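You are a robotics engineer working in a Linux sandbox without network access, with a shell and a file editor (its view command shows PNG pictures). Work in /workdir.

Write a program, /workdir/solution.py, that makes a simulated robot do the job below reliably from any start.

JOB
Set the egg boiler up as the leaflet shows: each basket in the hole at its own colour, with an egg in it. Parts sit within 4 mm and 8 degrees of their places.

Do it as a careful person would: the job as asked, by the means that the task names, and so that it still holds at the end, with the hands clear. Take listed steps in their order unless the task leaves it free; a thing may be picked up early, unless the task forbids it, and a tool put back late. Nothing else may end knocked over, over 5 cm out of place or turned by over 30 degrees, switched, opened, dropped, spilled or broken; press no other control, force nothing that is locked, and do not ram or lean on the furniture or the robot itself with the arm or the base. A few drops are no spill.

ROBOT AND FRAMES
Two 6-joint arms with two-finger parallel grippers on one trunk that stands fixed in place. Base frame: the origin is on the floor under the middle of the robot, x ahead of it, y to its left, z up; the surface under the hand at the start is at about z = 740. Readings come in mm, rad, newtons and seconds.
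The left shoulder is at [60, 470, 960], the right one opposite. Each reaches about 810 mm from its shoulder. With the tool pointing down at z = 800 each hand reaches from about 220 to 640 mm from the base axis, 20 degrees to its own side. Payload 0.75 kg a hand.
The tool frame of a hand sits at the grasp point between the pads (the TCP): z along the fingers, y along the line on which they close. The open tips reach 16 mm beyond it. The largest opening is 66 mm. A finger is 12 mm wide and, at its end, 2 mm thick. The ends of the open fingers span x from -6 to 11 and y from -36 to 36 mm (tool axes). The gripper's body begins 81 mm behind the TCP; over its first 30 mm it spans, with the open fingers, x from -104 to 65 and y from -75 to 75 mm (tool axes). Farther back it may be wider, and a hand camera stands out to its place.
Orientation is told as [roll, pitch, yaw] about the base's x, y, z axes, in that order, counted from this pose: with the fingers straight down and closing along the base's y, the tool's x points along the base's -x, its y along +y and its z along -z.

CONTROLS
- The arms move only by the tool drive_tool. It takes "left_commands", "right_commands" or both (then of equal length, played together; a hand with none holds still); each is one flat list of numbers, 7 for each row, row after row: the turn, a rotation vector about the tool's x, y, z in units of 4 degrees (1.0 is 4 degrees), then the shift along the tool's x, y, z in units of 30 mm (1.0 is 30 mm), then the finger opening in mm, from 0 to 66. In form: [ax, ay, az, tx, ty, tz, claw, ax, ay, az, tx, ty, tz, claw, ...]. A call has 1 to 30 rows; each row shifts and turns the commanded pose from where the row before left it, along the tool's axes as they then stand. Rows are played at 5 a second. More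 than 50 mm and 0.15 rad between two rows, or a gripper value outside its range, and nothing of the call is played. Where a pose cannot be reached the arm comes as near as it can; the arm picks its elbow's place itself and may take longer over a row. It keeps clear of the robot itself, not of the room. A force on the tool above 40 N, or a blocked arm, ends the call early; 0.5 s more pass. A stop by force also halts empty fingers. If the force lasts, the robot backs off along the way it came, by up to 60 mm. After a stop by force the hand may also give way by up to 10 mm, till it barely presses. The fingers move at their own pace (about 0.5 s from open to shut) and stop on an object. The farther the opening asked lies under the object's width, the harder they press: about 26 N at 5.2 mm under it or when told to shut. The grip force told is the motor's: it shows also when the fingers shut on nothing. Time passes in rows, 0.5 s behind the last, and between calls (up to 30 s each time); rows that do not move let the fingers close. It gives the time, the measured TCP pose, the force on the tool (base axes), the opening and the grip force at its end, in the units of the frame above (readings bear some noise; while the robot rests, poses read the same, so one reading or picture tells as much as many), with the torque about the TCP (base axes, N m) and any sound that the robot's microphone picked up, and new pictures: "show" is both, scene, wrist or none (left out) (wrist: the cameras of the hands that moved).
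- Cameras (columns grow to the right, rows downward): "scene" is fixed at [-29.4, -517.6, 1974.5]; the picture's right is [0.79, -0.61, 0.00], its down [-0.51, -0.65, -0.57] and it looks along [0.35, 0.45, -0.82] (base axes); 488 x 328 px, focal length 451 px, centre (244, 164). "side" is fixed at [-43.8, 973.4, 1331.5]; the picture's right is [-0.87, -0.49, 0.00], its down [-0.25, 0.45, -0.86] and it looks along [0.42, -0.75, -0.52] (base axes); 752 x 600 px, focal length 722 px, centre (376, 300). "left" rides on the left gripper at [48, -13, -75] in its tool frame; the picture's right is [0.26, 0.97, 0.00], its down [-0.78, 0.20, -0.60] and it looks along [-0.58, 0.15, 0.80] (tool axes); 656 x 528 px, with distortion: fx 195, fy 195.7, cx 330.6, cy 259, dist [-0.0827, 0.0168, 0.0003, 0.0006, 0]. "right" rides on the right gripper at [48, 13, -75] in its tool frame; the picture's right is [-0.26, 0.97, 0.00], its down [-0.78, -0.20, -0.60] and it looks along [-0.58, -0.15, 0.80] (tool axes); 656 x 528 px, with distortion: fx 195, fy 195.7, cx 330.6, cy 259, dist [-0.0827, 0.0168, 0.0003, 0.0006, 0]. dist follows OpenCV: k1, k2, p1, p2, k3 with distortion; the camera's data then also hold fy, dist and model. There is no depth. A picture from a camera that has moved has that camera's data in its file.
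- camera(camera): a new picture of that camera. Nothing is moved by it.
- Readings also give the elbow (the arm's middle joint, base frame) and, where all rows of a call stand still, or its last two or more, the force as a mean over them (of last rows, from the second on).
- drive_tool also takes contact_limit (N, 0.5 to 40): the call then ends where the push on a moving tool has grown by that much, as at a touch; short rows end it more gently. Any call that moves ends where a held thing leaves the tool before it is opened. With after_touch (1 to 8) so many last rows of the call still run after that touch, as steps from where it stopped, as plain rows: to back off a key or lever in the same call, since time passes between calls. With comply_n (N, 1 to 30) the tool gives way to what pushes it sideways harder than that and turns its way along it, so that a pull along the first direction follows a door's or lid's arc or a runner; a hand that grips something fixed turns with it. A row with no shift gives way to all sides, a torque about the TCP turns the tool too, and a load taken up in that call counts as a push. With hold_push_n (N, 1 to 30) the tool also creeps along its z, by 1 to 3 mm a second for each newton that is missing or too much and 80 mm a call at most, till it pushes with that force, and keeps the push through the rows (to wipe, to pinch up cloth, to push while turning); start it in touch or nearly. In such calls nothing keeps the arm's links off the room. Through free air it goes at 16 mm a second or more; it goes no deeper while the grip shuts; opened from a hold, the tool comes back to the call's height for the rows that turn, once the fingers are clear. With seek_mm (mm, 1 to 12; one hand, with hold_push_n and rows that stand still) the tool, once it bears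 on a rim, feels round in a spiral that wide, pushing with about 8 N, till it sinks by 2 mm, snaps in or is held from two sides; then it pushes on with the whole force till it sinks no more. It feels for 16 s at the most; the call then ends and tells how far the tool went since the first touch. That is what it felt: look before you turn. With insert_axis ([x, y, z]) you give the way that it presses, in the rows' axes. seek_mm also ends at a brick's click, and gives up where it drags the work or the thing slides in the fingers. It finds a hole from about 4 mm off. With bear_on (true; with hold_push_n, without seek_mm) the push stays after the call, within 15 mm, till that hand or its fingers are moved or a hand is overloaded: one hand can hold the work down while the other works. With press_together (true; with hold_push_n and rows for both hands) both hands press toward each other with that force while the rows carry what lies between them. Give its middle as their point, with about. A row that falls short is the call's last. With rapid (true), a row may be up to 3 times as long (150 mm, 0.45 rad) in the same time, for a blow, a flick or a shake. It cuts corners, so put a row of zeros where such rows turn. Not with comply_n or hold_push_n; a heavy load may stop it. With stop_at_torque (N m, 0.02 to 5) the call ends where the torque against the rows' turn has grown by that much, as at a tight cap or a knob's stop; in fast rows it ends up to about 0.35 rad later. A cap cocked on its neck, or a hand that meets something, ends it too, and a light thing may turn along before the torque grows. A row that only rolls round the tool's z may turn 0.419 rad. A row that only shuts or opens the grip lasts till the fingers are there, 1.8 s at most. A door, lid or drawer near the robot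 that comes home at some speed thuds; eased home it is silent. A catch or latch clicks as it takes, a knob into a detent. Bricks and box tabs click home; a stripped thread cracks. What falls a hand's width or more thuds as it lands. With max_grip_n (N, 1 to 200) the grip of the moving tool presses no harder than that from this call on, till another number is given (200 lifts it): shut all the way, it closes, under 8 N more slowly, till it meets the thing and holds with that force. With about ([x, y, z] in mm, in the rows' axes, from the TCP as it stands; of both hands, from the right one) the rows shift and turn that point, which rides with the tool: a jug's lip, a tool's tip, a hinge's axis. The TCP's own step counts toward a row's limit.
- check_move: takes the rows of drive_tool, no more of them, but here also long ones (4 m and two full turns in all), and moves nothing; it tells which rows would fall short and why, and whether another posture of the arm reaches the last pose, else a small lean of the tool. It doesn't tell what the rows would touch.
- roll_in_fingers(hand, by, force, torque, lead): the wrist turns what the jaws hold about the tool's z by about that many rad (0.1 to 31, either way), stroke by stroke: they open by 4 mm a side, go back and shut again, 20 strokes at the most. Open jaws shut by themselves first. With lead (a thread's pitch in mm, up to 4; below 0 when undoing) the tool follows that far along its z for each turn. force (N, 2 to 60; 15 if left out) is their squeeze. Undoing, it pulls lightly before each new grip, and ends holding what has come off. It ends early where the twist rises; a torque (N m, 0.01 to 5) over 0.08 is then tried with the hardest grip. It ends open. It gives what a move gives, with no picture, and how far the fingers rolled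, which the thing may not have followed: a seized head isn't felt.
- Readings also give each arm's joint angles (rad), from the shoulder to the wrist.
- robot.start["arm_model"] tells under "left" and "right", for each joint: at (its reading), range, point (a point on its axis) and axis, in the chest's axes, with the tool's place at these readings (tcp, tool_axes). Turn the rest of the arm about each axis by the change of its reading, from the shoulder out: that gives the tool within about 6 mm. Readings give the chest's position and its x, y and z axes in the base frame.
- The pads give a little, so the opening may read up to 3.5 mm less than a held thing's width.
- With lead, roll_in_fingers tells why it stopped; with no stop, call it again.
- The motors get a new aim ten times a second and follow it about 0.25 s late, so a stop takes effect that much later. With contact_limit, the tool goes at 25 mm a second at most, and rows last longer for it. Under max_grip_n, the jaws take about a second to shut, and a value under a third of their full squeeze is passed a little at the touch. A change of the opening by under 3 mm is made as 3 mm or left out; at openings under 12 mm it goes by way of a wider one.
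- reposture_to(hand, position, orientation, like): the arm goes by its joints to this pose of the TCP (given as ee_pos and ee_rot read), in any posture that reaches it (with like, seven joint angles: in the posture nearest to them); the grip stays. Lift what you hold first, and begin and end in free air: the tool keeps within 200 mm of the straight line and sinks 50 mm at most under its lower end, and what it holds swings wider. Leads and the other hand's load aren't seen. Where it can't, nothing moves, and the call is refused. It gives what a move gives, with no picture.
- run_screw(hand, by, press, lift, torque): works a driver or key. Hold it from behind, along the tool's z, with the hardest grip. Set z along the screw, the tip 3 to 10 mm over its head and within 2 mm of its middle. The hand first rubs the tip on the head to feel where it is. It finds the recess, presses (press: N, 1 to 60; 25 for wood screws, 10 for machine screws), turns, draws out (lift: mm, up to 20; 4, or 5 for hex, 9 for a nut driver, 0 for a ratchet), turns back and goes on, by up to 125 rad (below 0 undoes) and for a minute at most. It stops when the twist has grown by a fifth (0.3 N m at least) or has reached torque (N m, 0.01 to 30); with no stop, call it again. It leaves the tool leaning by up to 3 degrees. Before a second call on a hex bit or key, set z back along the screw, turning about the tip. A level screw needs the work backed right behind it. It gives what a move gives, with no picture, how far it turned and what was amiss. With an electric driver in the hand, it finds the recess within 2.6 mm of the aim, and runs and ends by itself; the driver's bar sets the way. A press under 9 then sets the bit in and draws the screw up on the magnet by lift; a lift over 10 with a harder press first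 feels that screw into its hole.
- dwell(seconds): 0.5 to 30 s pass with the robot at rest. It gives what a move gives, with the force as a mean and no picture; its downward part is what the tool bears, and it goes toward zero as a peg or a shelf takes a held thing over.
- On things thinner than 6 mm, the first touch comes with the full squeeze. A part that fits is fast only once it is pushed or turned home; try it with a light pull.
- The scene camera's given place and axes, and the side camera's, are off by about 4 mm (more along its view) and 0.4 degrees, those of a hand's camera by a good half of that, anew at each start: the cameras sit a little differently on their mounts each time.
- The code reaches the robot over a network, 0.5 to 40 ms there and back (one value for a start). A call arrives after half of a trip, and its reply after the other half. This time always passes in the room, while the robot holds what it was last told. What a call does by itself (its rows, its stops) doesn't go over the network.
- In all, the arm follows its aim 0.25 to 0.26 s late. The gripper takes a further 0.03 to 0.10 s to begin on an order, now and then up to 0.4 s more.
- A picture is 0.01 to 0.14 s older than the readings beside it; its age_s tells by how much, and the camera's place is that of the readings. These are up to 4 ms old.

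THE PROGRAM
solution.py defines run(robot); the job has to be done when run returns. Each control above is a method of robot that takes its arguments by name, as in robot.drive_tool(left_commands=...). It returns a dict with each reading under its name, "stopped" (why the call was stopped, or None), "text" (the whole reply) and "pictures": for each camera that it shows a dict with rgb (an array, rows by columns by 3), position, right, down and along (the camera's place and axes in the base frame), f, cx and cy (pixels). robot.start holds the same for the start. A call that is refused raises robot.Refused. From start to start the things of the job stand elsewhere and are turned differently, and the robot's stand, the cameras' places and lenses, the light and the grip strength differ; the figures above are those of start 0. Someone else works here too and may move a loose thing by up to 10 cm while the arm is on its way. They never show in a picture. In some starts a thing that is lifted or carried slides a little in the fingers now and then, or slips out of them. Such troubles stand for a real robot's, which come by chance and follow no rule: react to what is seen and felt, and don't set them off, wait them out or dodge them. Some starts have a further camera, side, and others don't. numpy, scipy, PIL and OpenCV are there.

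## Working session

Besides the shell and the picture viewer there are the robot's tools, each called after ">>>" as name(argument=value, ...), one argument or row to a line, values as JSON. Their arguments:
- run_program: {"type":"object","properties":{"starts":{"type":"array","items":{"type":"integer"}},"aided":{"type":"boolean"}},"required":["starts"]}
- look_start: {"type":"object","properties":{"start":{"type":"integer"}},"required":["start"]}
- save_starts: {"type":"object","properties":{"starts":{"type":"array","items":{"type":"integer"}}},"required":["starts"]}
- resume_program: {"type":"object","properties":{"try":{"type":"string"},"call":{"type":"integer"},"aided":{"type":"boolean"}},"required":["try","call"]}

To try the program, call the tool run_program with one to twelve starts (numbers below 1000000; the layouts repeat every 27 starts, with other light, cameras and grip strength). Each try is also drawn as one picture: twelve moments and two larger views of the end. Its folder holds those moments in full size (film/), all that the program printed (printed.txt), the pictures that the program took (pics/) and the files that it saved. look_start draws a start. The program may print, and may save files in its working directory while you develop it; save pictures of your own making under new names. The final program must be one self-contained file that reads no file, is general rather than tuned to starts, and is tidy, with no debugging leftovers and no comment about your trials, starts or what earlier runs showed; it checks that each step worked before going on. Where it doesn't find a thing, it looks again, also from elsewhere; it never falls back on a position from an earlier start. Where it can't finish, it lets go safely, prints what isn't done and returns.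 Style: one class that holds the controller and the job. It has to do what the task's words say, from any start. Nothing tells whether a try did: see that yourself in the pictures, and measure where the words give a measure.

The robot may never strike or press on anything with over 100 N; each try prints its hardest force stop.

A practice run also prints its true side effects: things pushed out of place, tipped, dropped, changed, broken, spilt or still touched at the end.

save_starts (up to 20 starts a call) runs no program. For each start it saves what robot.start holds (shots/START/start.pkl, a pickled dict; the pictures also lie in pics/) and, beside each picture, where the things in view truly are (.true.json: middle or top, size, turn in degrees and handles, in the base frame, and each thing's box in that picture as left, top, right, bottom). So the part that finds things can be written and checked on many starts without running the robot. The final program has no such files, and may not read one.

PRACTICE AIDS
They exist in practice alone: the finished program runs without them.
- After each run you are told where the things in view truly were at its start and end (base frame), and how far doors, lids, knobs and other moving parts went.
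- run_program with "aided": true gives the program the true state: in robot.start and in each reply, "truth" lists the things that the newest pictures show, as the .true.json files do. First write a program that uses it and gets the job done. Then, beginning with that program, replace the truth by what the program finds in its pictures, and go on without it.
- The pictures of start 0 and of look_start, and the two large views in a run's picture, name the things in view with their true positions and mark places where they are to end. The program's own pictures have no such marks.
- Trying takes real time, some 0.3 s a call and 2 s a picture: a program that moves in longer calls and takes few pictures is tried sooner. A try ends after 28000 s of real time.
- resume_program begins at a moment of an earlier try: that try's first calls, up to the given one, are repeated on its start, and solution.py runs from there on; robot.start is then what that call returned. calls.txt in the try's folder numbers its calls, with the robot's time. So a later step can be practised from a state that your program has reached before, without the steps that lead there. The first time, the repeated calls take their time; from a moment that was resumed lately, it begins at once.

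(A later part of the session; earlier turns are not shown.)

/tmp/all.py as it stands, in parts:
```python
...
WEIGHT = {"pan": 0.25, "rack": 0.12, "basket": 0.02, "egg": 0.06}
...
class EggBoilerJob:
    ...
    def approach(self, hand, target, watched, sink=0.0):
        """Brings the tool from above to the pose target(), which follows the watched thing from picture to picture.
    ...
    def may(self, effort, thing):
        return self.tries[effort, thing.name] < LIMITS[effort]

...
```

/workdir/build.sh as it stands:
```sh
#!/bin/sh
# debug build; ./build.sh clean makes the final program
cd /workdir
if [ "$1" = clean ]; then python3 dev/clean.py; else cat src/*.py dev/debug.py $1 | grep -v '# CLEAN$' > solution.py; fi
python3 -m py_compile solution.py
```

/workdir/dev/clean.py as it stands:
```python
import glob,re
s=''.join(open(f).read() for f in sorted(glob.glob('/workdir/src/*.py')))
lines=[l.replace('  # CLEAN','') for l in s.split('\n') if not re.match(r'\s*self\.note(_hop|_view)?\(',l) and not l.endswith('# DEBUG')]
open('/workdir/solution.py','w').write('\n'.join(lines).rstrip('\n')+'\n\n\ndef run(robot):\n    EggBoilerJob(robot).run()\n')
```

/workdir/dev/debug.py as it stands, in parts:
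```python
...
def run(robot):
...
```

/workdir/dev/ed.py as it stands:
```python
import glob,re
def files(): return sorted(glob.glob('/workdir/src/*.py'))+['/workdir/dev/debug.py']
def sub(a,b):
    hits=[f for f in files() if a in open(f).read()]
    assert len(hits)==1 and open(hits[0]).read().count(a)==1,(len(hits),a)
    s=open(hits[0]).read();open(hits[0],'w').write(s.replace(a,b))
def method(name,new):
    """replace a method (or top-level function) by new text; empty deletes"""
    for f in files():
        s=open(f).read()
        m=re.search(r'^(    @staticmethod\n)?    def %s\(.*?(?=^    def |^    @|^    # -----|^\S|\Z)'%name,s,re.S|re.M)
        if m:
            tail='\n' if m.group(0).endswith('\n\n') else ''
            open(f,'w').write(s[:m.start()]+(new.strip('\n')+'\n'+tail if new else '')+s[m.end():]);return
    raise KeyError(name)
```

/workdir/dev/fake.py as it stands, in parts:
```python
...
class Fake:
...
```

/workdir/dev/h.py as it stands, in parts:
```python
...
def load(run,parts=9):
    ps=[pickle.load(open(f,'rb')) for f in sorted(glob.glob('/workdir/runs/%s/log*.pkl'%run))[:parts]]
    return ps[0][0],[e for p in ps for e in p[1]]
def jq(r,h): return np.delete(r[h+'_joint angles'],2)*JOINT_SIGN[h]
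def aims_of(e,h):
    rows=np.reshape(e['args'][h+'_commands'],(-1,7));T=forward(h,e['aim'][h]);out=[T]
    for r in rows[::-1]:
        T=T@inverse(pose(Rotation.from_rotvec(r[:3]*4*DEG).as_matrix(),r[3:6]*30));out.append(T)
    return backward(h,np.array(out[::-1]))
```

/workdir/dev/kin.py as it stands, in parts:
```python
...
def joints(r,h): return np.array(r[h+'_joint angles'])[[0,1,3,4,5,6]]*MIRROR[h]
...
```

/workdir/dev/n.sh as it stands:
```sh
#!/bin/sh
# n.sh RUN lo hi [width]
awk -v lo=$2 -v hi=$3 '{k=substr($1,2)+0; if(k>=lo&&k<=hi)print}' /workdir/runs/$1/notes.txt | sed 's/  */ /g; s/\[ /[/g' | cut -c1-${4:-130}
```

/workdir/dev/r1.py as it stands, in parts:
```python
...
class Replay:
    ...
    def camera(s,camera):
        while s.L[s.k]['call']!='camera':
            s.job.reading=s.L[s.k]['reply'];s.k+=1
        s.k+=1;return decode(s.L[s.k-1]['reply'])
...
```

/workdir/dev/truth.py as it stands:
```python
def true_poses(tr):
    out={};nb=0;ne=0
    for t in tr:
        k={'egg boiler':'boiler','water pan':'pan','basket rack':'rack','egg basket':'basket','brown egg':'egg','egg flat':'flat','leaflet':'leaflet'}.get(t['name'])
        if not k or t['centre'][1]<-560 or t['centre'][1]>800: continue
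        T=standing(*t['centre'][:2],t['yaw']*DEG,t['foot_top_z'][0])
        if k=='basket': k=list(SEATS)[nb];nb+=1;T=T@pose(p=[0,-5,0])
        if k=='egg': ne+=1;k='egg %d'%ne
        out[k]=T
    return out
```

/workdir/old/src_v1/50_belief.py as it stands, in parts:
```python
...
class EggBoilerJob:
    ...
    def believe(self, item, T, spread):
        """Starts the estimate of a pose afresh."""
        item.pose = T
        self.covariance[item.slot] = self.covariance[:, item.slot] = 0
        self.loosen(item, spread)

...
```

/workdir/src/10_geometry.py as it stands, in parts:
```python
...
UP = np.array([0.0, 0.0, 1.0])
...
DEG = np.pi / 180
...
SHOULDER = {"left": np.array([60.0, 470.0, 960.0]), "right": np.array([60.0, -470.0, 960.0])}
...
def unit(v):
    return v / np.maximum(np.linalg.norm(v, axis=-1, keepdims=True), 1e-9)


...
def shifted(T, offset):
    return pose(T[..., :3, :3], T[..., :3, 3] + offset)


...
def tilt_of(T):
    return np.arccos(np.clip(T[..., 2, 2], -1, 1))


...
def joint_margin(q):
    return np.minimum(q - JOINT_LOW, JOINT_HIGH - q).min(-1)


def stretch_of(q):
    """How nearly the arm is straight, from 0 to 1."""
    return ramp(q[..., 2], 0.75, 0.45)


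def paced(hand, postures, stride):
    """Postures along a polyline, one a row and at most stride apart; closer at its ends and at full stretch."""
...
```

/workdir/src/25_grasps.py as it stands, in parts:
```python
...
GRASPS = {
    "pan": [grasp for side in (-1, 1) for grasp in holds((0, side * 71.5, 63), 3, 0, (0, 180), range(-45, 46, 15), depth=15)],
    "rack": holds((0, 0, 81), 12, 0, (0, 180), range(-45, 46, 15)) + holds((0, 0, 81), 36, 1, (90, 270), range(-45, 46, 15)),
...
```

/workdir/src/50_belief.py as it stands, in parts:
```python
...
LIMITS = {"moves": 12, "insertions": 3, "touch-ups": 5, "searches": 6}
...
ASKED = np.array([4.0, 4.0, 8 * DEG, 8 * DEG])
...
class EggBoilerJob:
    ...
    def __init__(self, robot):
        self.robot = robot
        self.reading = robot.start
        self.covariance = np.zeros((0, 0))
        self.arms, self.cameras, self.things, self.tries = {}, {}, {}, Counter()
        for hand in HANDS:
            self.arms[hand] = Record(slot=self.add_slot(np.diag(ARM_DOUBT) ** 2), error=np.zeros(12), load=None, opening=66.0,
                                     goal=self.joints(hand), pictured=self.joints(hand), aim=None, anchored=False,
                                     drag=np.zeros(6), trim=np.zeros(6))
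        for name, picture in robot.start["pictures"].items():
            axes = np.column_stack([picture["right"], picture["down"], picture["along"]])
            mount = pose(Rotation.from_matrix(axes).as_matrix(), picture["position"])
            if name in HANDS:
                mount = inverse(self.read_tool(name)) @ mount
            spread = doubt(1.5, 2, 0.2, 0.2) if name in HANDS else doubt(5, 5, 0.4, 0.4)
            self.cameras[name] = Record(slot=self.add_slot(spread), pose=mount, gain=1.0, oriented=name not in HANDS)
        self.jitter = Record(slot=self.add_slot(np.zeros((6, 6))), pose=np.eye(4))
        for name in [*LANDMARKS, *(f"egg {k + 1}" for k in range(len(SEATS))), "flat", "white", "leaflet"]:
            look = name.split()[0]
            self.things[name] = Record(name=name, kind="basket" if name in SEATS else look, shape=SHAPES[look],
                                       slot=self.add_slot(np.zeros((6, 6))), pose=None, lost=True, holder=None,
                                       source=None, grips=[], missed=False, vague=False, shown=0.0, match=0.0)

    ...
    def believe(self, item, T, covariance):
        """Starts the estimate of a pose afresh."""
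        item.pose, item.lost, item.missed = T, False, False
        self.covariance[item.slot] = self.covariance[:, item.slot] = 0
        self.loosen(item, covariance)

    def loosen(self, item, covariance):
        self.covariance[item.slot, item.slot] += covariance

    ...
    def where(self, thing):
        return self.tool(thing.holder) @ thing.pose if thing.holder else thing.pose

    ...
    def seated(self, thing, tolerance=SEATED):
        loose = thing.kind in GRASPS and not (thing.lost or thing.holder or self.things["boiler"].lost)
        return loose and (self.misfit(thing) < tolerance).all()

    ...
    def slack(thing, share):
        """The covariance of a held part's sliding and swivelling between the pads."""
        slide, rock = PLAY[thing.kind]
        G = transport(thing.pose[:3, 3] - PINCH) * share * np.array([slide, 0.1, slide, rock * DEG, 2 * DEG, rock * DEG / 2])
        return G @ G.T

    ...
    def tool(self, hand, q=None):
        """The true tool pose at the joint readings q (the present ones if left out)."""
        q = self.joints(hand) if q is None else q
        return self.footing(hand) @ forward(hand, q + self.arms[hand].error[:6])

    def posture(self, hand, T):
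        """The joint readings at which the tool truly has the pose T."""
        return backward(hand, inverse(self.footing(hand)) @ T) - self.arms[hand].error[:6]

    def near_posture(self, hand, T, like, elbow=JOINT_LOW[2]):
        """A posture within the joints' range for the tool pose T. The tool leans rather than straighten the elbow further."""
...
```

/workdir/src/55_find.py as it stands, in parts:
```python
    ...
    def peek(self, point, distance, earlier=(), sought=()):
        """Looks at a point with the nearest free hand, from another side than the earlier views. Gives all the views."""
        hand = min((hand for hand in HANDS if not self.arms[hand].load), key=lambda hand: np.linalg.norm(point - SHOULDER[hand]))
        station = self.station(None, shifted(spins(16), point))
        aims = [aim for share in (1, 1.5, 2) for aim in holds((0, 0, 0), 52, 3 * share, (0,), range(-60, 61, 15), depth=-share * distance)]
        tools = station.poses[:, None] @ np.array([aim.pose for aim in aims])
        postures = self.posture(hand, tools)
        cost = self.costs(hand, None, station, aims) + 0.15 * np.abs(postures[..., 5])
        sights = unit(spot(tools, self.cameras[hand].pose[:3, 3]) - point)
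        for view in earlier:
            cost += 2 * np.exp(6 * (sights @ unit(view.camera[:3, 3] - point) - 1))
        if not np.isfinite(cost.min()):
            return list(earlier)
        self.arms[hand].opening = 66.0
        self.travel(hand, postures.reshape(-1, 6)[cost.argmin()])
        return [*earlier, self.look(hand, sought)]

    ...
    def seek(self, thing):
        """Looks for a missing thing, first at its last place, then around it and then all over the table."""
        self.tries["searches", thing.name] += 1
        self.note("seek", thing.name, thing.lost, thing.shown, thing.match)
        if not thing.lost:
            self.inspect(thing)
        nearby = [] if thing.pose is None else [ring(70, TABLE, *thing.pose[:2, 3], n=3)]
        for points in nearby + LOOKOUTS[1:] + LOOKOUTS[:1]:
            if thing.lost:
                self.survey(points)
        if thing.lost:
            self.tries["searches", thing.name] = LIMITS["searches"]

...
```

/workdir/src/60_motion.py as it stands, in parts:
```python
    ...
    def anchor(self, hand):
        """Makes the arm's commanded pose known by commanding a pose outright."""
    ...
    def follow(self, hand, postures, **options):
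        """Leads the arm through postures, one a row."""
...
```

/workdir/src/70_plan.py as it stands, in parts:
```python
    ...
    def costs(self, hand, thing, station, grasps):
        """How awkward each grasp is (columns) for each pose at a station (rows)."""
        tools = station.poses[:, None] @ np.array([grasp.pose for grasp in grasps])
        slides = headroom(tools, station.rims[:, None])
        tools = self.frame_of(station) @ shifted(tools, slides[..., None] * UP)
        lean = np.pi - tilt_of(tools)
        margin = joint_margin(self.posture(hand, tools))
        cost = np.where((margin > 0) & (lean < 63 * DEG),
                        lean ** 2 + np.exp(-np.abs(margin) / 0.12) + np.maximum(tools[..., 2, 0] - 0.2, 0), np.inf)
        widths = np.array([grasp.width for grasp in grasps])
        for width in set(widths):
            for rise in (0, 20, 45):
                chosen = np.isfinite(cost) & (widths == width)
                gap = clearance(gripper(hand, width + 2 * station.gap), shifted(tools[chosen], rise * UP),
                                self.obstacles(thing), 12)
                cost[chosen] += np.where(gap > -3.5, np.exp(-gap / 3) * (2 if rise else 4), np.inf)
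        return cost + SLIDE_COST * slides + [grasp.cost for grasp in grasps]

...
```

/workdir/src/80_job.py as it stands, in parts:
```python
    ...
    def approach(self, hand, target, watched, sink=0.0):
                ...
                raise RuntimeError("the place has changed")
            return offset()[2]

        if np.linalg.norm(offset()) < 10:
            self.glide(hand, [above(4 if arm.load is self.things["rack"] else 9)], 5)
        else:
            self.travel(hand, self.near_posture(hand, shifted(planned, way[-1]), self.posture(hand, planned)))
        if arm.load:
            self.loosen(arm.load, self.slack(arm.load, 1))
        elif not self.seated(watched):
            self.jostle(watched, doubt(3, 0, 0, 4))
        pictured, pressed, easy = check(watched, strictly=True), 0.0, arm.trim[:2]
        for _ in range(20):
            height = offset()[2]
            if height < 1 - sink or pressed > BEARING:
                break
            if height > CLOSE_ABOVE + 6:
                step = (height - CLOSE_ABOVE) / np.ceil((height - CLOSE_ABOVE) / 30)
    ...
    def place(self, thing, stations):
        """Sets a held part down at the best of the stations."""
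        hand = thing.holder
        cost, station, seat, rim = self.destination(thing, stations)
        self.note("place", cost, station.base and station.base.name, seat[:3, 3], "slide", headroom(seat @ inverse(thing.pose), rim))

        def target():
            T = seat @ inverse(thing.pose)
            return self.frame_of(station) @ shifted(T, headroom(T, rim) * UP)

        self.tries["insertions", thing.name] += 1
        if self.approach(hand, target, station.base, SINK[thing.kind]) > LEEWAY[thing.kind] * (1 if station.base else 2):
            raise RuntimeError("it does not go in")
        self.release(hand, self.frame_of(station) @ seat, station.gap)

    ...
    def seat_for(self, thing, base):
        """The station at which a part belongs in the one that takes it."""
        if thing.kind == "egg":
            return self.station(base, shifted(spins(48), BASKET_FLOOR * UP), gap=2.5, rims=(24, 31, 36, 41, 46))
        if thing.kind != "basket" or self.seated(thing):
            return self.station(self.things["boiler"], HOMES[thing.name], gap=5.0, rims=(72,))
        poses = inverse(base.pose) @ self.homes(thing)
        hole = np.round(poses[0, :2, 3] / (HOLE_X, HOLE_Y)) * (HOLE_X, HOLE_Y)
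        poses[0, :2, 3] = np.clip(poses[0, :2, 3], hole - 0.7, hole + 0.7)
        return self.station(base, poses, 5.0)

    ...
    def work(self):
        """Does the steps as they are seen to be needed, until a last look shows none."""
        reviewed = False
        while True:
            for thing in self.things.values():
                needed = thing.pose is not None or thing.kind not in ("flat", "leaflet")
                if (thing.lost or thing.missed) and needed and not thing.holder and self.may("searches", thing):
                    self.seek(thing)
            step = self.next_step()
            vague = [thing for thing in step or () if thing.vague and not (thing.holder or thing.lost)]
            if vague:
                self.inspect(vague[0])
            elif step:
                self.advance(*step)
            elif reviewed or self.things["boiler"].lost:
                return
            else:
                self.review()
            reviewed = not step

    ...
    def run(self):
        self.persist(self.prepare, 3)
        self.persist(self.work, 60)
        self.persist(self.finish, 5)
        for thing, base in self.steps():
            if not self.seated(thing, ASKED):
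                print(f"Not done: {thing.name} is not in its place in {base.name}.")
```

```bash
cd /workdir/dev && python3 - <<'E'
from ed import *
sub('rims=(24, 31, 36, 41, 46)','rims=(28, 32, 36, 41, 46)')
sub('''source=None, grips=[], missed=False, vague=False, shown=0.0, match=0.0)''','''source=None, grips=[], missed=False, vague=False, gone=False, shown=0.0, match=0.0)''')
sub('''        item.pose, item.lost, item.missed = T, False, False
''','''        item.pose = T
        item.lost = item.missed = item.gone = False
''')
sub('''        if thing.lost:
            self.tries["searches", thing.name] = LIMITS["searches"]
''','''        thing.gone = thing.lost
''')
sub('''                if (thing.lost or thing.missed) and needed and not thing.holder and self.may("searches", thing):
''','''                due = (thing.lost or thing.missed) and (reviewed or not thing.gone)
                if needed and due and not thing.holder and self.may("searches", thing):
''')
sub('''            if not self.seated(thing, ASKED):
''','''            if thing.missed or not self.seated(thing, ASKED):
''')
E
cat > exp9.py <<'E'


def main(job):
    h="left";arm=job.arms[h];arm.opening=0.0
    job.anchor(h)
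    T=job.tool(h);q0=job.near_posture(h,shifted(T,45*UP),job.joints(h),elbow=0.5)
    job.follow(h,paced(h,[arm.goal,q0],8))
    T=job.tool(h,q0);way=unit((SHOULDER[h]-T[:3,3])*[1,1,0])
    q1=job.near_posture(h,shifted(T,70*way+10*UP),q0)
    print(np.round(q0,2),np.round(q1,2))
    for rate in (0.12,0.09,0.06,0.04,0.025,0.12,0.06):
        for name,q in (("in",q1),("out",q0)):
            n=int(abs(q[2]-arm.goal[2])/rate)+1
            try:
                job.follow(h,np.linspace(arm.goal,q,n+1)[1:]);print(rate,name,"ok",job.reading[h+"_ft_force"])
            except RuntimeError as e:
                print(rate,name,str(e)[:16],np.round(job.joints(h)[2],2),job.reading[h+"_ft_force"])
                job.anchor(h)
                job.follow(h,np.linspace(arm.goal,q,50)[1:])
E
cd .. && ./build.sh dev/exp9.py
```

```text
(no output)
```

>>> resume_program(
  try="015_start123",
  call=38,
)

```text
start 123: the program ran to its end; ended at 96 s after 2 calls; force stops 1, the hardest at 40 N; side effects: eb pan is still touched; picture: runs/016_start123/film.png
truly, at the start (base frame, mm): egg boiler middle [543.0, 157.0, 774.0], turned -87.0 degrees; water pan middle [725.0, 475.0, 775.0], turned 22.0 degrees; basket rack middle [404.0, 488.0, 786.0], turned -73.0 degrees; egg basket middle [347.0, 13.0, 791.0], turned 177.0 degrees; egg basket middle [386.0, -164.0, 791.0], turned -135.0 degrees; egg basket middle [326.0, 314.0, 791.0], turned 146.0 degrees; egg basket middle [379.0, -299.0, 791.0], turned 31.0 degrees; egg basket middle [328.0, 144.0, 791.0], turned -13.0 degrees; egg basket middle [378.0, -71.0, 791.0], turned -106.0 degrees; brown egg middle [472.0, -81.0, 768.0], turned 6.0 degrees; brown egg middle [517.0, -140.0, 772.0],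 turned -90.0 degrees; brown egg middle [495.0, -282.0, 768.0], turned 32.0 degrees; brown egg middle [544.0, 0.0, 761.0], turned 7.0 degrees; brown egg middle [670.0, -151.0, 768.0], turned -112.0 degrees; brown egg middle [690.0, -277.0, 768.0], turned -10.0 degrees; egg flat middle [550.0, -140.0, 749.0], turned -90.0 degrees
truly, at the end (base frame, mm): egg boiler middle [543.0, 157.0, 774.0], turned -87.0 degrees; water pan middle [707.0, 477.0, 786.0], turned 22.0 degrees; basket rack middle [404.0, 488.0, 786.0], turned -73.0 degrees; egg basket middle [347.0, 13.0, 791.0], turned 177.0 degrees; egg basket middle [386.0, -164.0, 791.0], turned -135.0 degrees; egg basket middle [326.0, 314.0, 791.0], turned 146.0 degrees; egg basket middle [379.0, -299.0, 791.0], turned 31.0 degrees; egg basket middle [328.0, 144.0, 791.0], turned -13.0 degrees; egg basket middle [378.0, -71.0, 791.0], turned -106.0 degrees; brown egg middle [472.0, -81.0, 768.0], turned 6.0 degrees; brown egg middle [517.0, -140.0, 772.0], turned -90.0 degrees; brown egg middle [495.0, -282.0, 768.0], turned 32.0 degrees; brown egg middle [544.0, 0.0, 761.0], turned 7.0 degrees; brown egg middle [670.0, -151.0, 768.0], turned -112.0 degrees; brown egg middle [690.0, -277.0, 768.0], turned -10.0 degrees
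self.reading["stopped"])
RuntimeError: stopped in row 15 (left hand): the force on the tool passed its limit at 40 N (the readings are from after the stop); the commanded pose is now the measured one
```

```bash
cd /workdir/dev && export OMP_NUM_THREADS=1 && python3 - <<'E'
from h import *
f,L=load('016_start123')
print(jq(f,'left'),f['left_ee_pos'],f['left_ft_force'])
for e in L:
    r=e['reply'];print(e['call'],jq(r,'left'),r['left_ee_pos'],r['left_ft_force'],r['clock'])
print(aims_of(L[-1],'left')[::2])
print(L[-1]['reply']['text'][-420:])
E
./n.sh 015_start123 30 53 100 | grep hop
```

```text
[0.08 1.15 0.42 0.09 1.37 2.86] [694.7, 540.0, 836.5] [9.2, 1.4, -9.9]
reposture_to [0.08 1.14 0.44 0.09 1.36 2.86] [693.5, 540.6, 835.3] [6.6, 0.8, -3.0] 92.0
drive_tool [0.08 1.12 0.52 0.1  1.35 2.87] [681.1, 540.4, 820.3] [-8.3, -1.0, -2.3] 95.7
[30 83] hop l z794 err [0.7 -0.3 -1.4] [-0.5 0.2 0.2] trim [-1.1 -0.2 -4.8]
[34 86] hop l z745 err [-0.3 0.1 -3.3] [-0.3 -0.1 0.1] trim [-2.7 0.2 -6.4]
[35 87] hop l z751 err [-4.1 -1.4 -6.5] [-0.3 0.8 0.1] trim [-2.3 -0.1 -2.6]
[36 89] hop l z763 err [-6.5 -0.7 -15.2] [-0.2 1.4 -0. ] trim [0.4 1.2 3.4]
[40 94] hop l z749 err [-1. 0.5 -5.5] [0.1 0.3 0. ] trim [-6.2 0. -21.9]
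[41 96] hop l z755 err [-4.7 0.4 -7. ] [0.1 1.2 -0.2] trim [-5.4 -0.4 -15.8]
[42 98] hop l z767 err [-6.5 -0.2 -14.5] [0. 1.6 -0.4] trim [-2.6 -0.6 -8.5]
[45 104] hop l z750 err [0.3 0.5 -4.9] [0.1 -0.1 -0.1] trim [-6. 0.1 -20.8]
[46 105] hop l z756 err [-5.5 0.5 -7.2] [0.1 1.2 -0.4] trim [-6.2 -0.3 -15.2]
[47 107] hop l z768 err [-1.4 0.2 0.7] [0.1 0.3 -0.6] trim [-2.5 -0.6 -7.8]
[50 112] hop l z782 err [-2.9 -0.3 -10.7] [-0. 0.5 -0. ] trim [-4.4 0.1 -19.1]
[51 114] hop l z788 err [-3.6 -1. -1. ] [-0.2 0.3 -0.1] trim [-2.5 0.2 -7.8]
[52 115] hop l z800 err [-0.7 -0.6 -0.2] [-0.1 -0.1 0.1] trim [-0.3 0.8 -6.1]Traceback (most recent call last):
  File "<stdin>", line 6, in <module>
  File "/workdir/dev/h.py", line 21, in aims_of
    rows=np.reshape(e['args'][h+'_commands'],(-1,7));T=forward(h,e['aim'][h]);out=[T]
                                                       ~~~~~~~^^^^^^^^^^^^^^^
  File "/tmp/all.py", line 120, in forward
    return arm_chain(hand, q)[0]
           ~~~~~~~~~^^^^^^^^^
  File "/tmp/all.py", line 110, in arm_chain
    tool = rolled @ turn(1, q[..., 4]) @ turn(2, q[..., 5])
                            ~^^^^^^^^
IndexError: index 4 is out of bounds for axis 1 with size 4
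```

View /workdir/runs/016_start123/film.png

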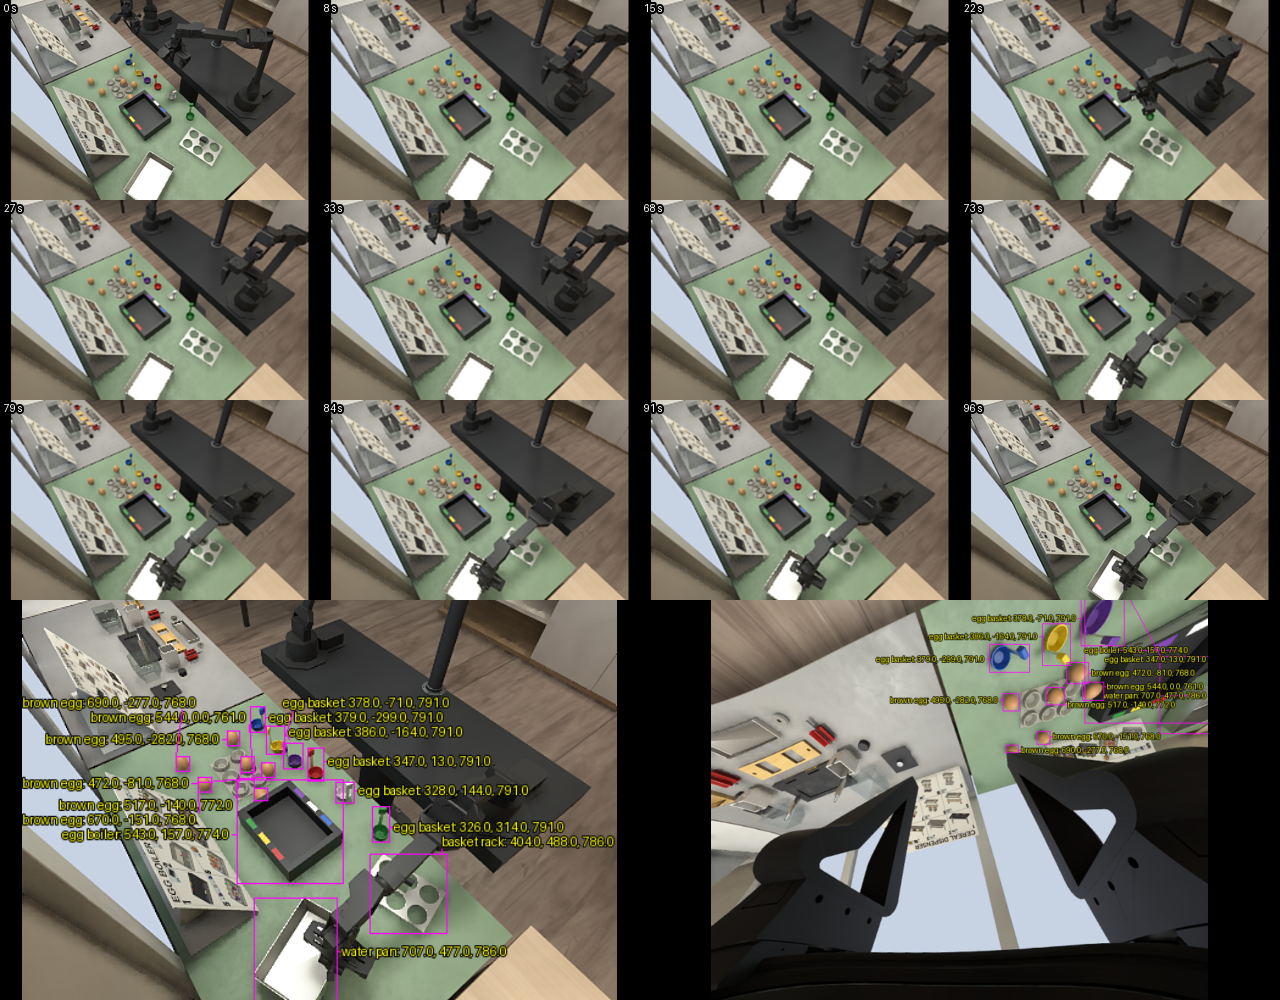

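```bash
cd /workdir/dev && export OMP_NUM_THREADS=1 OPENBLAS_NUM_THREADS=1 && cat fake2.py && (python3 fake2.py "range(0,27,2)" > /tmp/a0.txt & python3 fake2.py "range(1,27,2)" > /tmp/a1.txt; wait) ; python3 - <<'E'
from ed import *
sub('''        margin = joint_margin(self.posture(hand, tools))
        cost = np.where((margin > 0) & (lean < 63 * DEG),
                        lean ** 2 + np.exp(-np.abs(margin) / 0.12) + np.maximum(tools[..., 2, 0] - 0.2, 0), np.inf)
''','''        postures = self.posture(hand, tools)
        margin = joint_margin(postures)
        strain = np.exp(-np.abs(margin) / 0.12) + (12 * WEIGHT[thing.kind] * stretch_of(postures) if thing else 0)
        cost = np.where((margin > 0) & (lean < 63 * DEG), lean ** 2 + strain + np.maximum(tools[..., 2, 0] - 0.2, 0), np.inf)
''')
sub('''        self.tries["insertions", thing.name] += 1
        if self.approach(''','''        if self.approach(''')
sub('''            self.loosen(arm.load, self.slack(arm.load, 1))
''','''            self.tries["insertions", arm.load.name] += 1
            self.loosen(arm.load, self.slack(arm.load, 1))
''')
E
```

```text
import sys
ks=sys.argv[1];sys.argv[1:]=['0','none']
src=open('/workdir/dev/fake.py').read().split('SHOW=')[0];exec(src)
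class J(Job):
    def note(s,*a):
        if a[0]=='route': s.out.append(' '+(a[2][:1].upper() if a[1].startswith('egg') else a[1][:2])+a[3][0]+'%.0f'%a[4])
        if a[0]=='place': s.out.append(('t' if a[2] is None else '')+('s%.0f'%a[5] if a[5]>.5 else ''))
        if a[0]=='SETBACK': s.out.append(' SB(%s)'%a[1])
for k in eval(ks):
    f=Fake(k);f.job=J(f);f.job.out=[];t0=time.time();f.job.run();print(k,'cpu%.0f'%(time.time()-t0),''.join(f.job.out),flush=True)
```

```bash
cd /workdir/dev && export OMP_NUM_THREADS=1 OPENBLAS_NUM_THREADS=1 && (python3 fake2.py "range(0,27,2)" > /tmp/b0.txt & python3 fake2.py "range(1,27,2)" > /tmp/b1.txt; wait); sort -n /tmp/b0.txt /tmp/b1.txt | cut -c1-260
```

```text
0 cpu29  pal2s4 ral0 rel0 yel1 grl1 bll1 whl0 pur3t pul0 Rl7s2 Gr9t Gl4s2 Br7t Bl4s2 Pr8t Pl4s2 Yr5t Yl2s2 Wr7t Wl2s2
1 cpu32  pal2s4 ral0 rer1 yel2 grl0 blr4t bll1 whl0 pul0 Rr7t Rl4s2 Gr7t Gl4s2 Br7t Bl4s2 Pr7t Pl4s2 Yr5t Yl2s2 Wr5t Wl2s2
2 cpu32  pal3s4 ral0 rel0 yel1 grl1 blr3t bll0 whl0 pur1 Rr7t Rl4s2 Gr7t Gl4s2 Br7t Bl4s2 Pr8t Pl5s2 Yr5t Yl2s2 Wr5t Wl2s2
3 cpu34  pal3s3 ral0 rel0 yel3 grl1 bll3 whl0 pul2 Rl5s2 Gl14 Br7t Bl4s2 Pr8t Pl4s2 Yr5t Yl2s2 Wr5t Wl2s2
4 cpu80  pal4s4 ral1 rel1 yer3t yel0 grl1 blr0 whr1 pur5t pur2 Rr9t Rl6s6 Gr14t Gl11s15 Br8t Bl4s2 Pr13t Pl9s10 Yr6t Yl4s2 Wr7t Wl3s2
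5 cpu30  pal2s4 ral0 rel0 yel1 grl0 bll3 whl0 pul0 Rr7t Rl4s2 Gr8t Gl4s2 Br7t Bl4s2 Pr8t Pl4s2 Yr5t Yl2s2 Wr5t Wl2s2
6 cpu29  pal2s4 ral0 rel2 yer3t yel0 grl0 bll2 whl0 pul1 Rr8t Rl4s2 Gr7t Gl4s2 Br8t Bl4s2 Pr7t Pl4s2 Yr5t Yl2s2 Wr5t Wl2s2
7 cpu30  pal2s4 ral0 rel1 yel2 grl2 blr3t bll0 whl0 pul1 Rr7t Rl4s2 Gr7t Gl4s2 Br8t Bl4s2 Pr8t Pl5s2 Yr5t Yl2s2 Wr5t Wl2s2
8 cpu24  pal2s4 ral0 rel0 yel1 grl1 blr3t bll0 whl0 pul0 Rl5s2 Gr6t Gl4s2 Br7t Bl4s2 Pl8t Pl4s2 Yr6t Yl2s2 Wr5t Wl2s2
9 cpu43  pal3s3 ral1 rel1 yer4t yel1 grl6t grr4 blr3t bll0 whl0 pur1 Rr7t Rl4s2 Gr12s15 Br8t Bl4s2 Pr10s15 Yr7t Yl4s2 Wr6t Wl4s2
10 cpu31  pal2s4 ral0 rel0 yel2 grl0 blr3t bll0 whl0 pul0 Rl5s2 Gr7t Gl4s2 Br8t Bl4s2 Pr7t Pl4s2 Yr5t Yl2s2 Wr5t Wl2s2
11 cpu30  pal2s4 ral0 rel0 yer3t yel1 grl0 blr3t bll0 whl0 pul0 Rl5s2 Gr8t Gl4s2 Br7t Bl4s2 Pr7t Pl4s2 Yr8t Yl2s2 Wr5t Wl2s2
12 cpu30  pal3s4 ral0 rel2 yer4t yel2 grl2 blr3t bll0 whl0 pul1 Rl4s2 Gr7t Gl4s2 Br8t Bl4s2 Pr7t Pl4s2 Yr6t Yl2s2 Wr5t Wl2s2
13 cpu25  pal2s4 ral0 rel1 yel2 grl0 bll1 whl0 pul0 Rl4s2 Gl7t Gl4s2 Br7t Bl4s2 Pr6t Pl4s2 Yr7t Yl2s2 Wr5t Wl2s2
14 cpu24  pal2s4 ral0 rel0 yel0 grl0 bll1 whl0 pul0 Rl4s2 Gl4s2 Bl5s2 Pl4s2 Yr7t Yl2s2 Wr5t Wl2s2
15 cpu31  pal5s3 ral0 rel1 yel3 grl2 blr3t bll0 whl0 pur3t pul0 Rr8t Rl4s2 Gr7t Gl4s2 Br7t Bl4s2 Pr8t Pl5s2 Yr6t Yl2s2 Wr5t Wl2s2
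16 cpu40  pal2s4 ral0 rel0 yel0 grl0 blr3t bll0 whl0 pul0 Rl4s2 Gl7s2 Bl9t Bl4s2 Pr8t Pl4s2 Yr5t Yl2s2 Wr7t Wl2s2
17 cpu34  pal2s4 ral0 rel0 yel0 grl0 blr3t bll0 whl0 pul0 Rl4s2 Gl4s2 Bl4s2 Pl8t Pl4s2 Yl8t Yl2s2 Wr5t Wl2s2
18 cpu27  pal3s4 ral0 rel0 yel0 grl1 blr3t bll0 whl0 pul0 Rl4s2 Gl4s2 Bl8t Bl4s2 Pr6t Pl4s2 Yr6t Yl2s2 Wr7t Wl2s2
19 cpu31  pal2s4 ral0 rel0 yel1 grl1 blr3t bll0 whl0 pul0 Rl6s2 Gr7t Gl4s2 Br7t Bl4s2 Pr7t Pl4s2 Yr5t Yl2s2 Wr6t Wl2s2
20 cpu31  pal3s4 ral0 rel0 yel2 grl0 blr3t bll0 whl0 pul0 Rl5s2 Gr8t Gl4s2 Br7t Bl4s2 Pr7t Pl4s2 Yr5t Yl2s2 Wr6t Wl2s2
21 cpu31  pal2s4 ral0 rel0 yer3 grl2 blr2 whl0 pur0 Rr7t Rl4s2 Gr7t Gl4s2 Br7t Bl4s2 Pr8s15 Yr5t Yl2s2 Wr5t Wl2s2
22 cpu27  pal3s4 ral0 rel0 yel0 grl0 bll1 whl0 pul0 Rl4s2 Gl8t Gl4s2 Bl8t Bl4s2 Pr7t Pl4s2 Yr7t Yl2s2 Wr5t Wl2s2
23 cpu30  pal3s4 ral0 rel0 yel3 grl1 blr3t bll0 whl0 pul0 Rl4s2 Gr6t Gl4s2 Br9t Bl4s2 Pr8t Pl4s2 Yr5t Yl2s2 Wr6t Wl2s2
24 cpu24  pal3s3 ral0 rel0 yel0 grl1 blr3t bll0 whl0 pul0 Rl4s2 Gr7t Gl4s2 Bl7t Bl4s2 Pr8t Pl4s2 Yr5t Yl2s2 Wr5t Wl2s2
25 cpu33  pal2s4 ral0 rel0 yel1 grl2 bll1 whl0 pul0 Rl5s2 Gl7s6 Br8t Bl4s2 Pr9t Pl4s2 Yr5t Yl2s2 Wr8t Wl2s2
26 cpu29  pal2s4 ral0 rel0 yel2 grl1 blr3t bll0 whl0 pul1 Rl5s2 Gr8t Gl4s2 Br7t Bl4s2 Pr7t Pl4s2 Yr5t Yl2s2 Wr5t Wl2s2
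```

```bash
cd /workdir/dev && export OMP_NUM_THREADS=1 OPENBLAS_NUM_THREADS=1 && grep -h "^\(3\|4\|9\|15\) " /tmp/a0.txt /tmp/a1.txt; cat > fake3.py <<'E'
import sys
ks=sys.argv[1];sys.argv[1:]=['0','none']
src=open('/workdir/dev/fake.py').read().split('SHOW=')[0];exec(src)
class J(Job):
    def note(s,*a):
        if a[0] in('route','place'): print(' ',a[0],'%.1f'%a[4 if a[0]=='route' else 1],end='')
        if a[0]=='bottom': print(s.joints('left')[[2,4,5]],'lean%.0f'%(180-tilt_of(s.tool('left'))/DEG),end='')
        if a[0]=='released': raise KeyboardInterrupt
for k in eval(ks):
    f=Fake(k);f.job=J(f);print(k,end='')
    try: f.job.run()
    except KeyboardInterrupt: print()
E
python3 fake3.py "range(27)"
```

```text
4 cpu71  pal3s4 ral1 rel1 yer3t yel0 grl1 blr0 whr1 pur5t pur2 Rr9t Rl6s6 Gr14t Gl11s15 Br8t Bl4s2 Pr12t Pl9s15 Yr6t Yl4s2 Wr7t Wl3s2
3 cpu33  pal3s3 ral0 rel0 yel3 grl1 bll3 whl0 pul2 Rl5s2 Gl14 Br7t Bl4s2 Pr8t Pl4s2 Yr5t Yl2s2 Wr5t Wl2s2
9 cpu43  pal3s4 ral1 rel1 yer4t yel1 grl6t grr3 blr3t bll0 whl0 pur1 Rr7t Rl4s2 Gr12s15 Br7t Bl4s2 Pr10s15 Yr7t Yl3s2 Wr6t Wl3s2
15 cpu30  pal4s3 ral0 rel1 yel3 grl2 blr3t bll0 whl0 pur3t pul0 Rr8t Rl4s2 Gr7t Gl4s2 Br7t Bl4s2 Pr8t Pl5s2 Yr6t Yl2s2 Wr5t Wl2s2
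0  route 2.5[ 1.87  0.83 -1.4 ] lean0  place 2.3[ 1.43  1.08 -2.32] lean0
1  route 2.5[ 1.96  0.79 -1.41] lean0  place 2.3[ 1.51  1.04 -2.21] lean0
2  route 2.5[ 1.55  0.98 -0.31] lean0  place 2.4[ 1.27  1.15 -2.53] lean0
3  route 3.2[ 0.84  1.05 -0.14] lean15  place 2.8[1.66 0.92 1.53] lean15
4  route 4.3[ 0.7   1.39 -2.5 ] lean0  place 3.4[ 0.67  1.44 -0.73] lean0
5  route 2.5[2.01 0.77 1.58] lean0  place 2.3[1.75 0.94 0.83] lean0
6  route 2.5[ 1.79  0.87 -1.76] lean0  place 2.3[ 1.25  1.16 -0.59] lean0
7  route 2.5[ 1.72  0.9  -1.48] lean0  place 2.3[ 1.3   1.14 -2.11] lean0
8  route 2.5[1.61 0.95 1.75] lean0  place 2.3[1.49 1.05 0.7 ] lean0
9  route 3.1[1.42 0.98 1.47] lean15  place 2.9[1.07 1.02 0.62] lean15
10  route 2.5[ 1.74  0.89 -1.28] lean0  place 2.3[ 1.67  0.97 -2.14] lean0
11  route 2.5[ 1.28  1.11 -0.03] lean0  place 2.3[1.66 0.97 1.02] lean0
12  route 2.7[ 0.8   1.34 -0.04] lean0  place 2.3[ 1.32  1.13 -1.95] lean0
13  route 2.5[ 1.87  0.83 -1.5 ] lean0  place 2.3[ 1.23  1.17 -0.25] lean0
14  route 2.5[1.46 1.02 2.06] lean0  place 2.3[1.94 0.86 1.12] lean0
15  route 4.6[0.65 1.16 2.82] lean15  place 2.9[0.98 1.47 0.75] lean15
16  route 2.5[ 1.55  0.98 -1.48] lean0  place 2.3[ 1.51  1.04 -0.24] lean0
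17  route 2.5[1.47 1.02 2.11] lean0  place 2.3[1.74 0.94 1.14] lean0
18  route 2.5[1.14 1.18 1.88] lean0  place 2.3[1.67 0.97 1.27] lean0
19  route 2.5[ 1.49  1.01 -0.54] lean0  place 2.3[ 1.51  1.04 -2.18] lean0
20  route 2.5[1.05 1.22 0.06] lean0  place 2.3[1.73 0.94 1.02] lean0
21  route 2.5[ 1.71  0.91 -2.17] lean0  place 2.3[ 1.22  1.18 -2.37] lean0
22  route 2.5[1.02 1.23 2.58] lean0  place 2.3[1.77 0.93 0.9 ] lean0
23  route 2.5[ 1.22  1.13 -0.05] lean0  place 2.3[1.51 1.04 0.91] lean0
24  route 3.1[ 1.15  0.9  -0.  ] lean15  place 2.8[ 1.53  1.17 -2.22] lean15
25  route 2.5[ 1.76  0.88 -1.32] lean0  place 2.3[ 1.44  1.08 -2.12] lean0
26  route 2.5[1.52 0.99 0.43] lean0  place 2.3[1.48 1.06 0.67] lean0
```

```bash
cd /workdir/dev && export OMP_NUM_THREADS=1 OPENBLAS_NUM_THREADS=1 && python3 - <<'E'
from ed import *
sub("3, 0, (0, 180), range(-45, 46, 15), depth=15)]","3, 0, (0, 180), range(-45, 46, 5), depth=15)]")
E
python3 fake3.py "[3,4,9,12,15,24]"; python3 sum.py 015 103,100,101,130,127,128,131,120,121,124 q | cut -c1-330
```

```text
3  route 3.2[ 0.84  1.05 -0.14] lean15  place 2.8[1.66 0.92 1.53] lean15
4  route 4.3[ 0.7   1.39 -2.5 ] lean0  place 3.4[ 0.67  1.44 -0.73] lean0
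9  route 2.7[ 1.37  1.04 -1.84] lean5  place 2.6[ 0.84  1.28 -2.6 ] lean5
12  route 2.7[ 0.8   1.34 -0.04] lean0  place 2.3[ 1.32  1.13 -1.95] lean0
15  route 3.6[ 0.78  1.   -0.35] lean20  place 3.1[ 0.92  1.56 -2.4 ] lean20
24  route 2.8[ 0.85  1.23 -0.  ] lean5  place 2.5[ 1.61  1.04 -2.09] lean5
== 103 calls 855 t 1089 
 374 e6>gre L43 c13 slid@387(-9,-0,1) T insp@415(e6) 
== 100 calls 888 t 1072 
 19 pan>boi L3 c2 slid@38(-2,8,10) P ok(1.1,1) 
 442 e3>gre R43 c7 slid@456(5,-1,-0) T 
== 101 calls 764 t 898 
== 130 calls 854 t 1084 
 450 e6>blu L43 c13 b@461(-1,1,-3|-3) slid@463(-5,0,1) T insp@492(e6) 
== 127 calls 957 t 1191 
 797 e6>whi L43 c2 STOP@813(clock: 979.3left_ee_pos: [381.1, -24.1, ) SETB@813(stopped in row 4 (left hand): the held t) STOP@814(clock: 981.9left_ee_pos: [381.1, -25.8, ) SETB@814(stopped in row 3 (left hand): the held t) SEEK@818(e6 True 41.26 0.64) 
 830 e6>whi L43 c2 P STOP@853(clock: 1046.0left_ee_pos: [375.5, -17.6,) SETB@853(stopped in row 6 (left hand): the held t) SEEK@853(e6 True 31.35 0.80) insp@871(e6) 
== 128 calls 897 t 1082 
 19 pan>boi L3 c3 P slid@42(-1,7,-8) slid@47(-1,10,-16) SETB@47(the place has changed) 
 51 pan>boi L3 c3 P slid@53(1,-15,22) SETB@53(the place has changed) 
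 693 e3>yel L43 c2 P SETB@721(the place has changed) 
 725 e3>yel L43 c2 P slid@727(7,1,-0) SETB@727(the place has changed) 
== 131 calls 854 t 1087 
 19 pan>boi L3 c3 SETB@22(pan does not show as expected) SEEK@22(pan False 131.70 0.34) 
 183 green>rac L12 c1 P slid@202(-2,1,5) b@214(-0,-2,-3|-3) ok(2.8,0) 
 258 blue>rac L12 c0 b@269(-1,2,-3|-3) slid@271(-0,3,4) P ok(2.8,1) 
== 120 calls 889 t 1126 
 453 e4>gre R43 c7 STOP@467(clock: 588.1left_ee_pos: [335.5, 471.8, ) SETB@467(stopped in row 2 (right hand): the held ) 
 471 e4>gre R43 c7 T SEEK@512(flat False 4.00 0.09) 
 722 e6>yel R43 c6 b@734(-1,-0,-4|-3) slid@741(-1,-5,1) T 
== 121 calls 935 t 1157 SEEK@19(boiler False 27.40 0.25) 
 253 white>rac L12 c0 P slid@289(-1,0,5) b@289(2,0,-3|9) ok(1.4,1) 
 434 e2>gre L43 c3 STOP@449(clock: 540.0left_ee_pos: [312.7, 159.9, ) SETB@449(stopped in row 4 (left hand): the held t) SEEK@453(e2 True 42.10 0.73) 
 505 e5>blu R43 c7 b@517(-1,-0,-3|-3) SETB@521(the grip missed) SEEK@525(e5 False 34.69 0.82) insp@531(e5) 
 531 e5>blu R43 c8 SETB@545(the grip missed) SEEK@549(e3 False 0.00 0.00) insp@555(e3) SEEK@555(e5 False 0.00 0.00) insp@561(e5) 
 561 e5>blu R43 c7 slid@573(-0,-4,2) T 
 790 e3>yel L43 c2 P slid@825(5,-1,1) b@825(1,-6,-0|2) ok(0.6,0) 
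== 124 calls 815 t 1026 
 96 red>rac L12 c0 slid@113(0,-1,4) P slid@115(-0,1,-4) ok(0.6,0) 
 170 green>rac L12 c0 P slid@189(-4,-0,18) SETB@189(the place has changed) 
 687 e5>yel L43 c2 P slid@716(-2,0,7) ok(0.4,0) 
```

```bash
cd /workdir/dev && ./n.sh 015_start121 505 575 110 | grep "bottom\|width\|found egg 5\|^.5\(18\|19\|20\|4[234]\) "; ./n.sh 015_start128 30 66 120 | grep -v hop | sed 's/ \(red\|yell\|gree\|rack\|whit\|purp\).*//'; grep -h "width 4[4-9]\|width 5" ../runs/01[1245]_*/notes.txt | wc -l;  grep -h "width [345][0-9]" ../runs/01[1245]_*/notes.txt | wc -l; cat > exp10.py <<'E'


def main(job):
    for c in job.cameras: job.robot.camera(camera=c)
    r=job.robot.camera(camera="scene")
    for c in ("left","right","side"):
        try: job.robot.camera(camera=c)
        except Exception: pass
E
cd .. && ./build.sh dev/exp10.py
```

```text
[517 629] bottom [-0.8 -0.4 -3.1] -3.00 [-2.2 -1.7 -5.6] [2.6, 3.3, 0.8]
[519 631] hop r z772 err [-1.7 -1.3 -1.9] [-0.5 0.6 -0.3] trim [-0.3 -1. -1.9]
[520 632] hop r z774 err [-0.7 -0.7 -4.5] [-0.2 0.2 -0. ] trim [1.3 0.1 0. ]
[520 632] width 48.00 9.30 [4.8 -0.3 -1.4 0.9 0.8 0.1]
[531 652] found egg 5 [505.1 -41.4 745.8] -5.15 0.07 110.53 0.82
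[541 663] bottom [-0.7 0. 1. ] 0.57 [0.6 0.1 -0.6] [-5.4, -6.5, 2.8]
[543 666] hop r z772 err [-1.3 -1.9 -2.5] [-0.7 0.5 -0.1] trim [0.2 -0.3 1.4]
[544 667] hop r z774 err [-0.3 -0.8 -2.1] [-0.3 0.1 -0. ] trim [1.4 1.4 3.9]
[544 667] width 49.90 9.20 [-0.3 2. 2.5 -1.2 -3.8 0.2]
[561 697] found egg 5 [505.5 -56.9 745.6] 1.90 0.07 110.82 0.82
[571 710] bottom [-0.5 0.9 -0.1] -0.22 [-1. -1.7 -2.3] [-5.8, -5.6, 1.2]
[572 712] width 41.30 8.90 [1.4 -0.1 -0.3 -0.6 -0.1 -3. ]
[31 79] look left boil:20/0.85 pan:96/0.66
[31 79] bottom [-0.9 1.6 -0.8] -0.78 [-0.4 1. -3.6] [-1.9, 0.0, 1.2]
[32 81] width 2.70 27.90 [-1. -0.8 -0.8 0.9 -0. -0.4]
[33 81] look left boil:20/0.85 pan:68/0.60
[38 86] look left boil:33/0.51 pan:71/0.62
[38 86] place 2.94 boiler [0. 0. 20.] slide 5.10
[40 91] look left boil:58/0.83 pan:71/0.54
[42 93] slid pan 0.28 0.51 0.08 0.15 [-1.1 6.6 -7.8 -6.5 -0.7 0.3]
[42 93] look left boil:69/0.72 pan:69/0.55
[44 95] look left boil:51/0.82 pan:68/0.18
[47 98] slid pan 0.20 0.64 0.05 0.21 [-0.8 10. -16.3 -12.3 -0.8 0.1]
[47 98] look left boil:58/0.72 pan:72/0.64
[47 98] SETBACK the place has changed
[51 103] route pan boiler left 2.52 3 [8.2 87.6 11.5 0.6]
[51 103] place 2.38 boiler [0. 0. 20.] slide 5.06
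[53 105] slid pan 0.34 0.57 0.07 0.14 [1.2 -15.1 22.1 17.3 1.5 -0.1]
[53 105] look left boil:35/0.85 pan:71/0.56
[53 105] SETBACK the place has changed
[57 110] route pan boiler left 2.59 3 [23.1 91.9 17.5 0. ]
[57 110] place 3.11 boiler [0. 0. 20.] slide 5.20
[59 112] look left boil:62/0.83 pan:73/0.43
[61 114] look left boil:56/0.83 pan:72/0.49
[63 116] look left boil:51/0.82 pan:70/0.54
[66 118] look left boil:47/0.82 pan:70/0.53
14
496
```

>>> resume_program(
  try="015_start128",
  call=39,
  aided=true,
)

```text
start 128: the program ran to its end; ended at 91 s after 10 calls; force stops 0; side effects: eb pan is still touched; picture: runs/017_start128/film.png
truly, at the start (base frame, mm): egg boiler middle [481.0, 216.0, 774.0], turned -94.0 degrees; water pan middle [613.0, 529.0, 775.0], turned 175.0 degrees; basket rack middle [336.0, 524.0, 786.0], turned -111.0 degrees; egg basket middle [286.0, 86.0, 791.0], turned -83.0 degrees; egg basket middle [348.0, -81.0, 791.0], turned -133.0 degrees; egg basket middle [311.0, 355.0, 791.0], turned 101.0 degrees; egg basket middle [351.0, -222.0, 791.0], turned -129.0 degrees; egg basket middle [290.0, 223.0, 791.0], turned 0.0 degrees; egg basket middle [374.0, 20.0, 791.0], turned -93.0 degrees; brown egg middle [464.0, -14.0, 772.0], turned -88.0 degrees; brown egg middle [466.0, -80.0, 772.0], turned -88.0 degrees; brown egg middle [469.0, -146.0, 772.0], turned -88.0 degrees; brown egg middle [530.0, -12.0, 772.0], turned -88.0 degrees; brown egg middle [679.0, -109.0, 768.0], turned 96.0 degrees; brown egg middle [442.0, -250.0, 768.0], turned 83.0 degrees; egg flat middle [499.0, -79.0, 749.0], turned -88.0 degrees
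truly, at the end (base frame, mm): egg boiler middle [481.0, 216.0, 774.0], turned -94.0 degrees; water pan middle [478.0, 221.0, 850.0], turned 86.0 degrees; basket rack middle [336.0, 524.0, 786.0], turned -111.0 degrees; egg basket middle [286.0, 86.0, 791.0], turned -83.0 degrees; egg basket middle [348.0, -81.0, 791.0], turned -133.0 degrees; egg basket middle [311.0, 355.0, 791.0], turned 101.0 degrees; egg basket middle [351.0, -222.0, 791.0], turned -129.0 degrees; egg basket middle [290.0, 223.0, 791.0], turned 0.0 degrees; egg basket middle [374.0, 20.0, 791.0], turned -93.0 degrees; brown egg middle [464.0, -14.0, 772.0], turned -88.0 degrees; brown egg middle [466.0, -80.0, 772.0], turned -88.0 degrees; brown egg middle [469.0, -146.0, 772.0], turned -88.0 degrees; brown egg middle [530.0, -12.0, 772.0], turned -88.0 degrees; brown egg middle [679.0, -109.0, 768.0], turned 96.0 degrees; brown egg middle [442.0, -250.0, 768.0], turned 83.0 degrees; leaflet middle [735.0, 179.0, 873.0], turned -90.0 degrees
```

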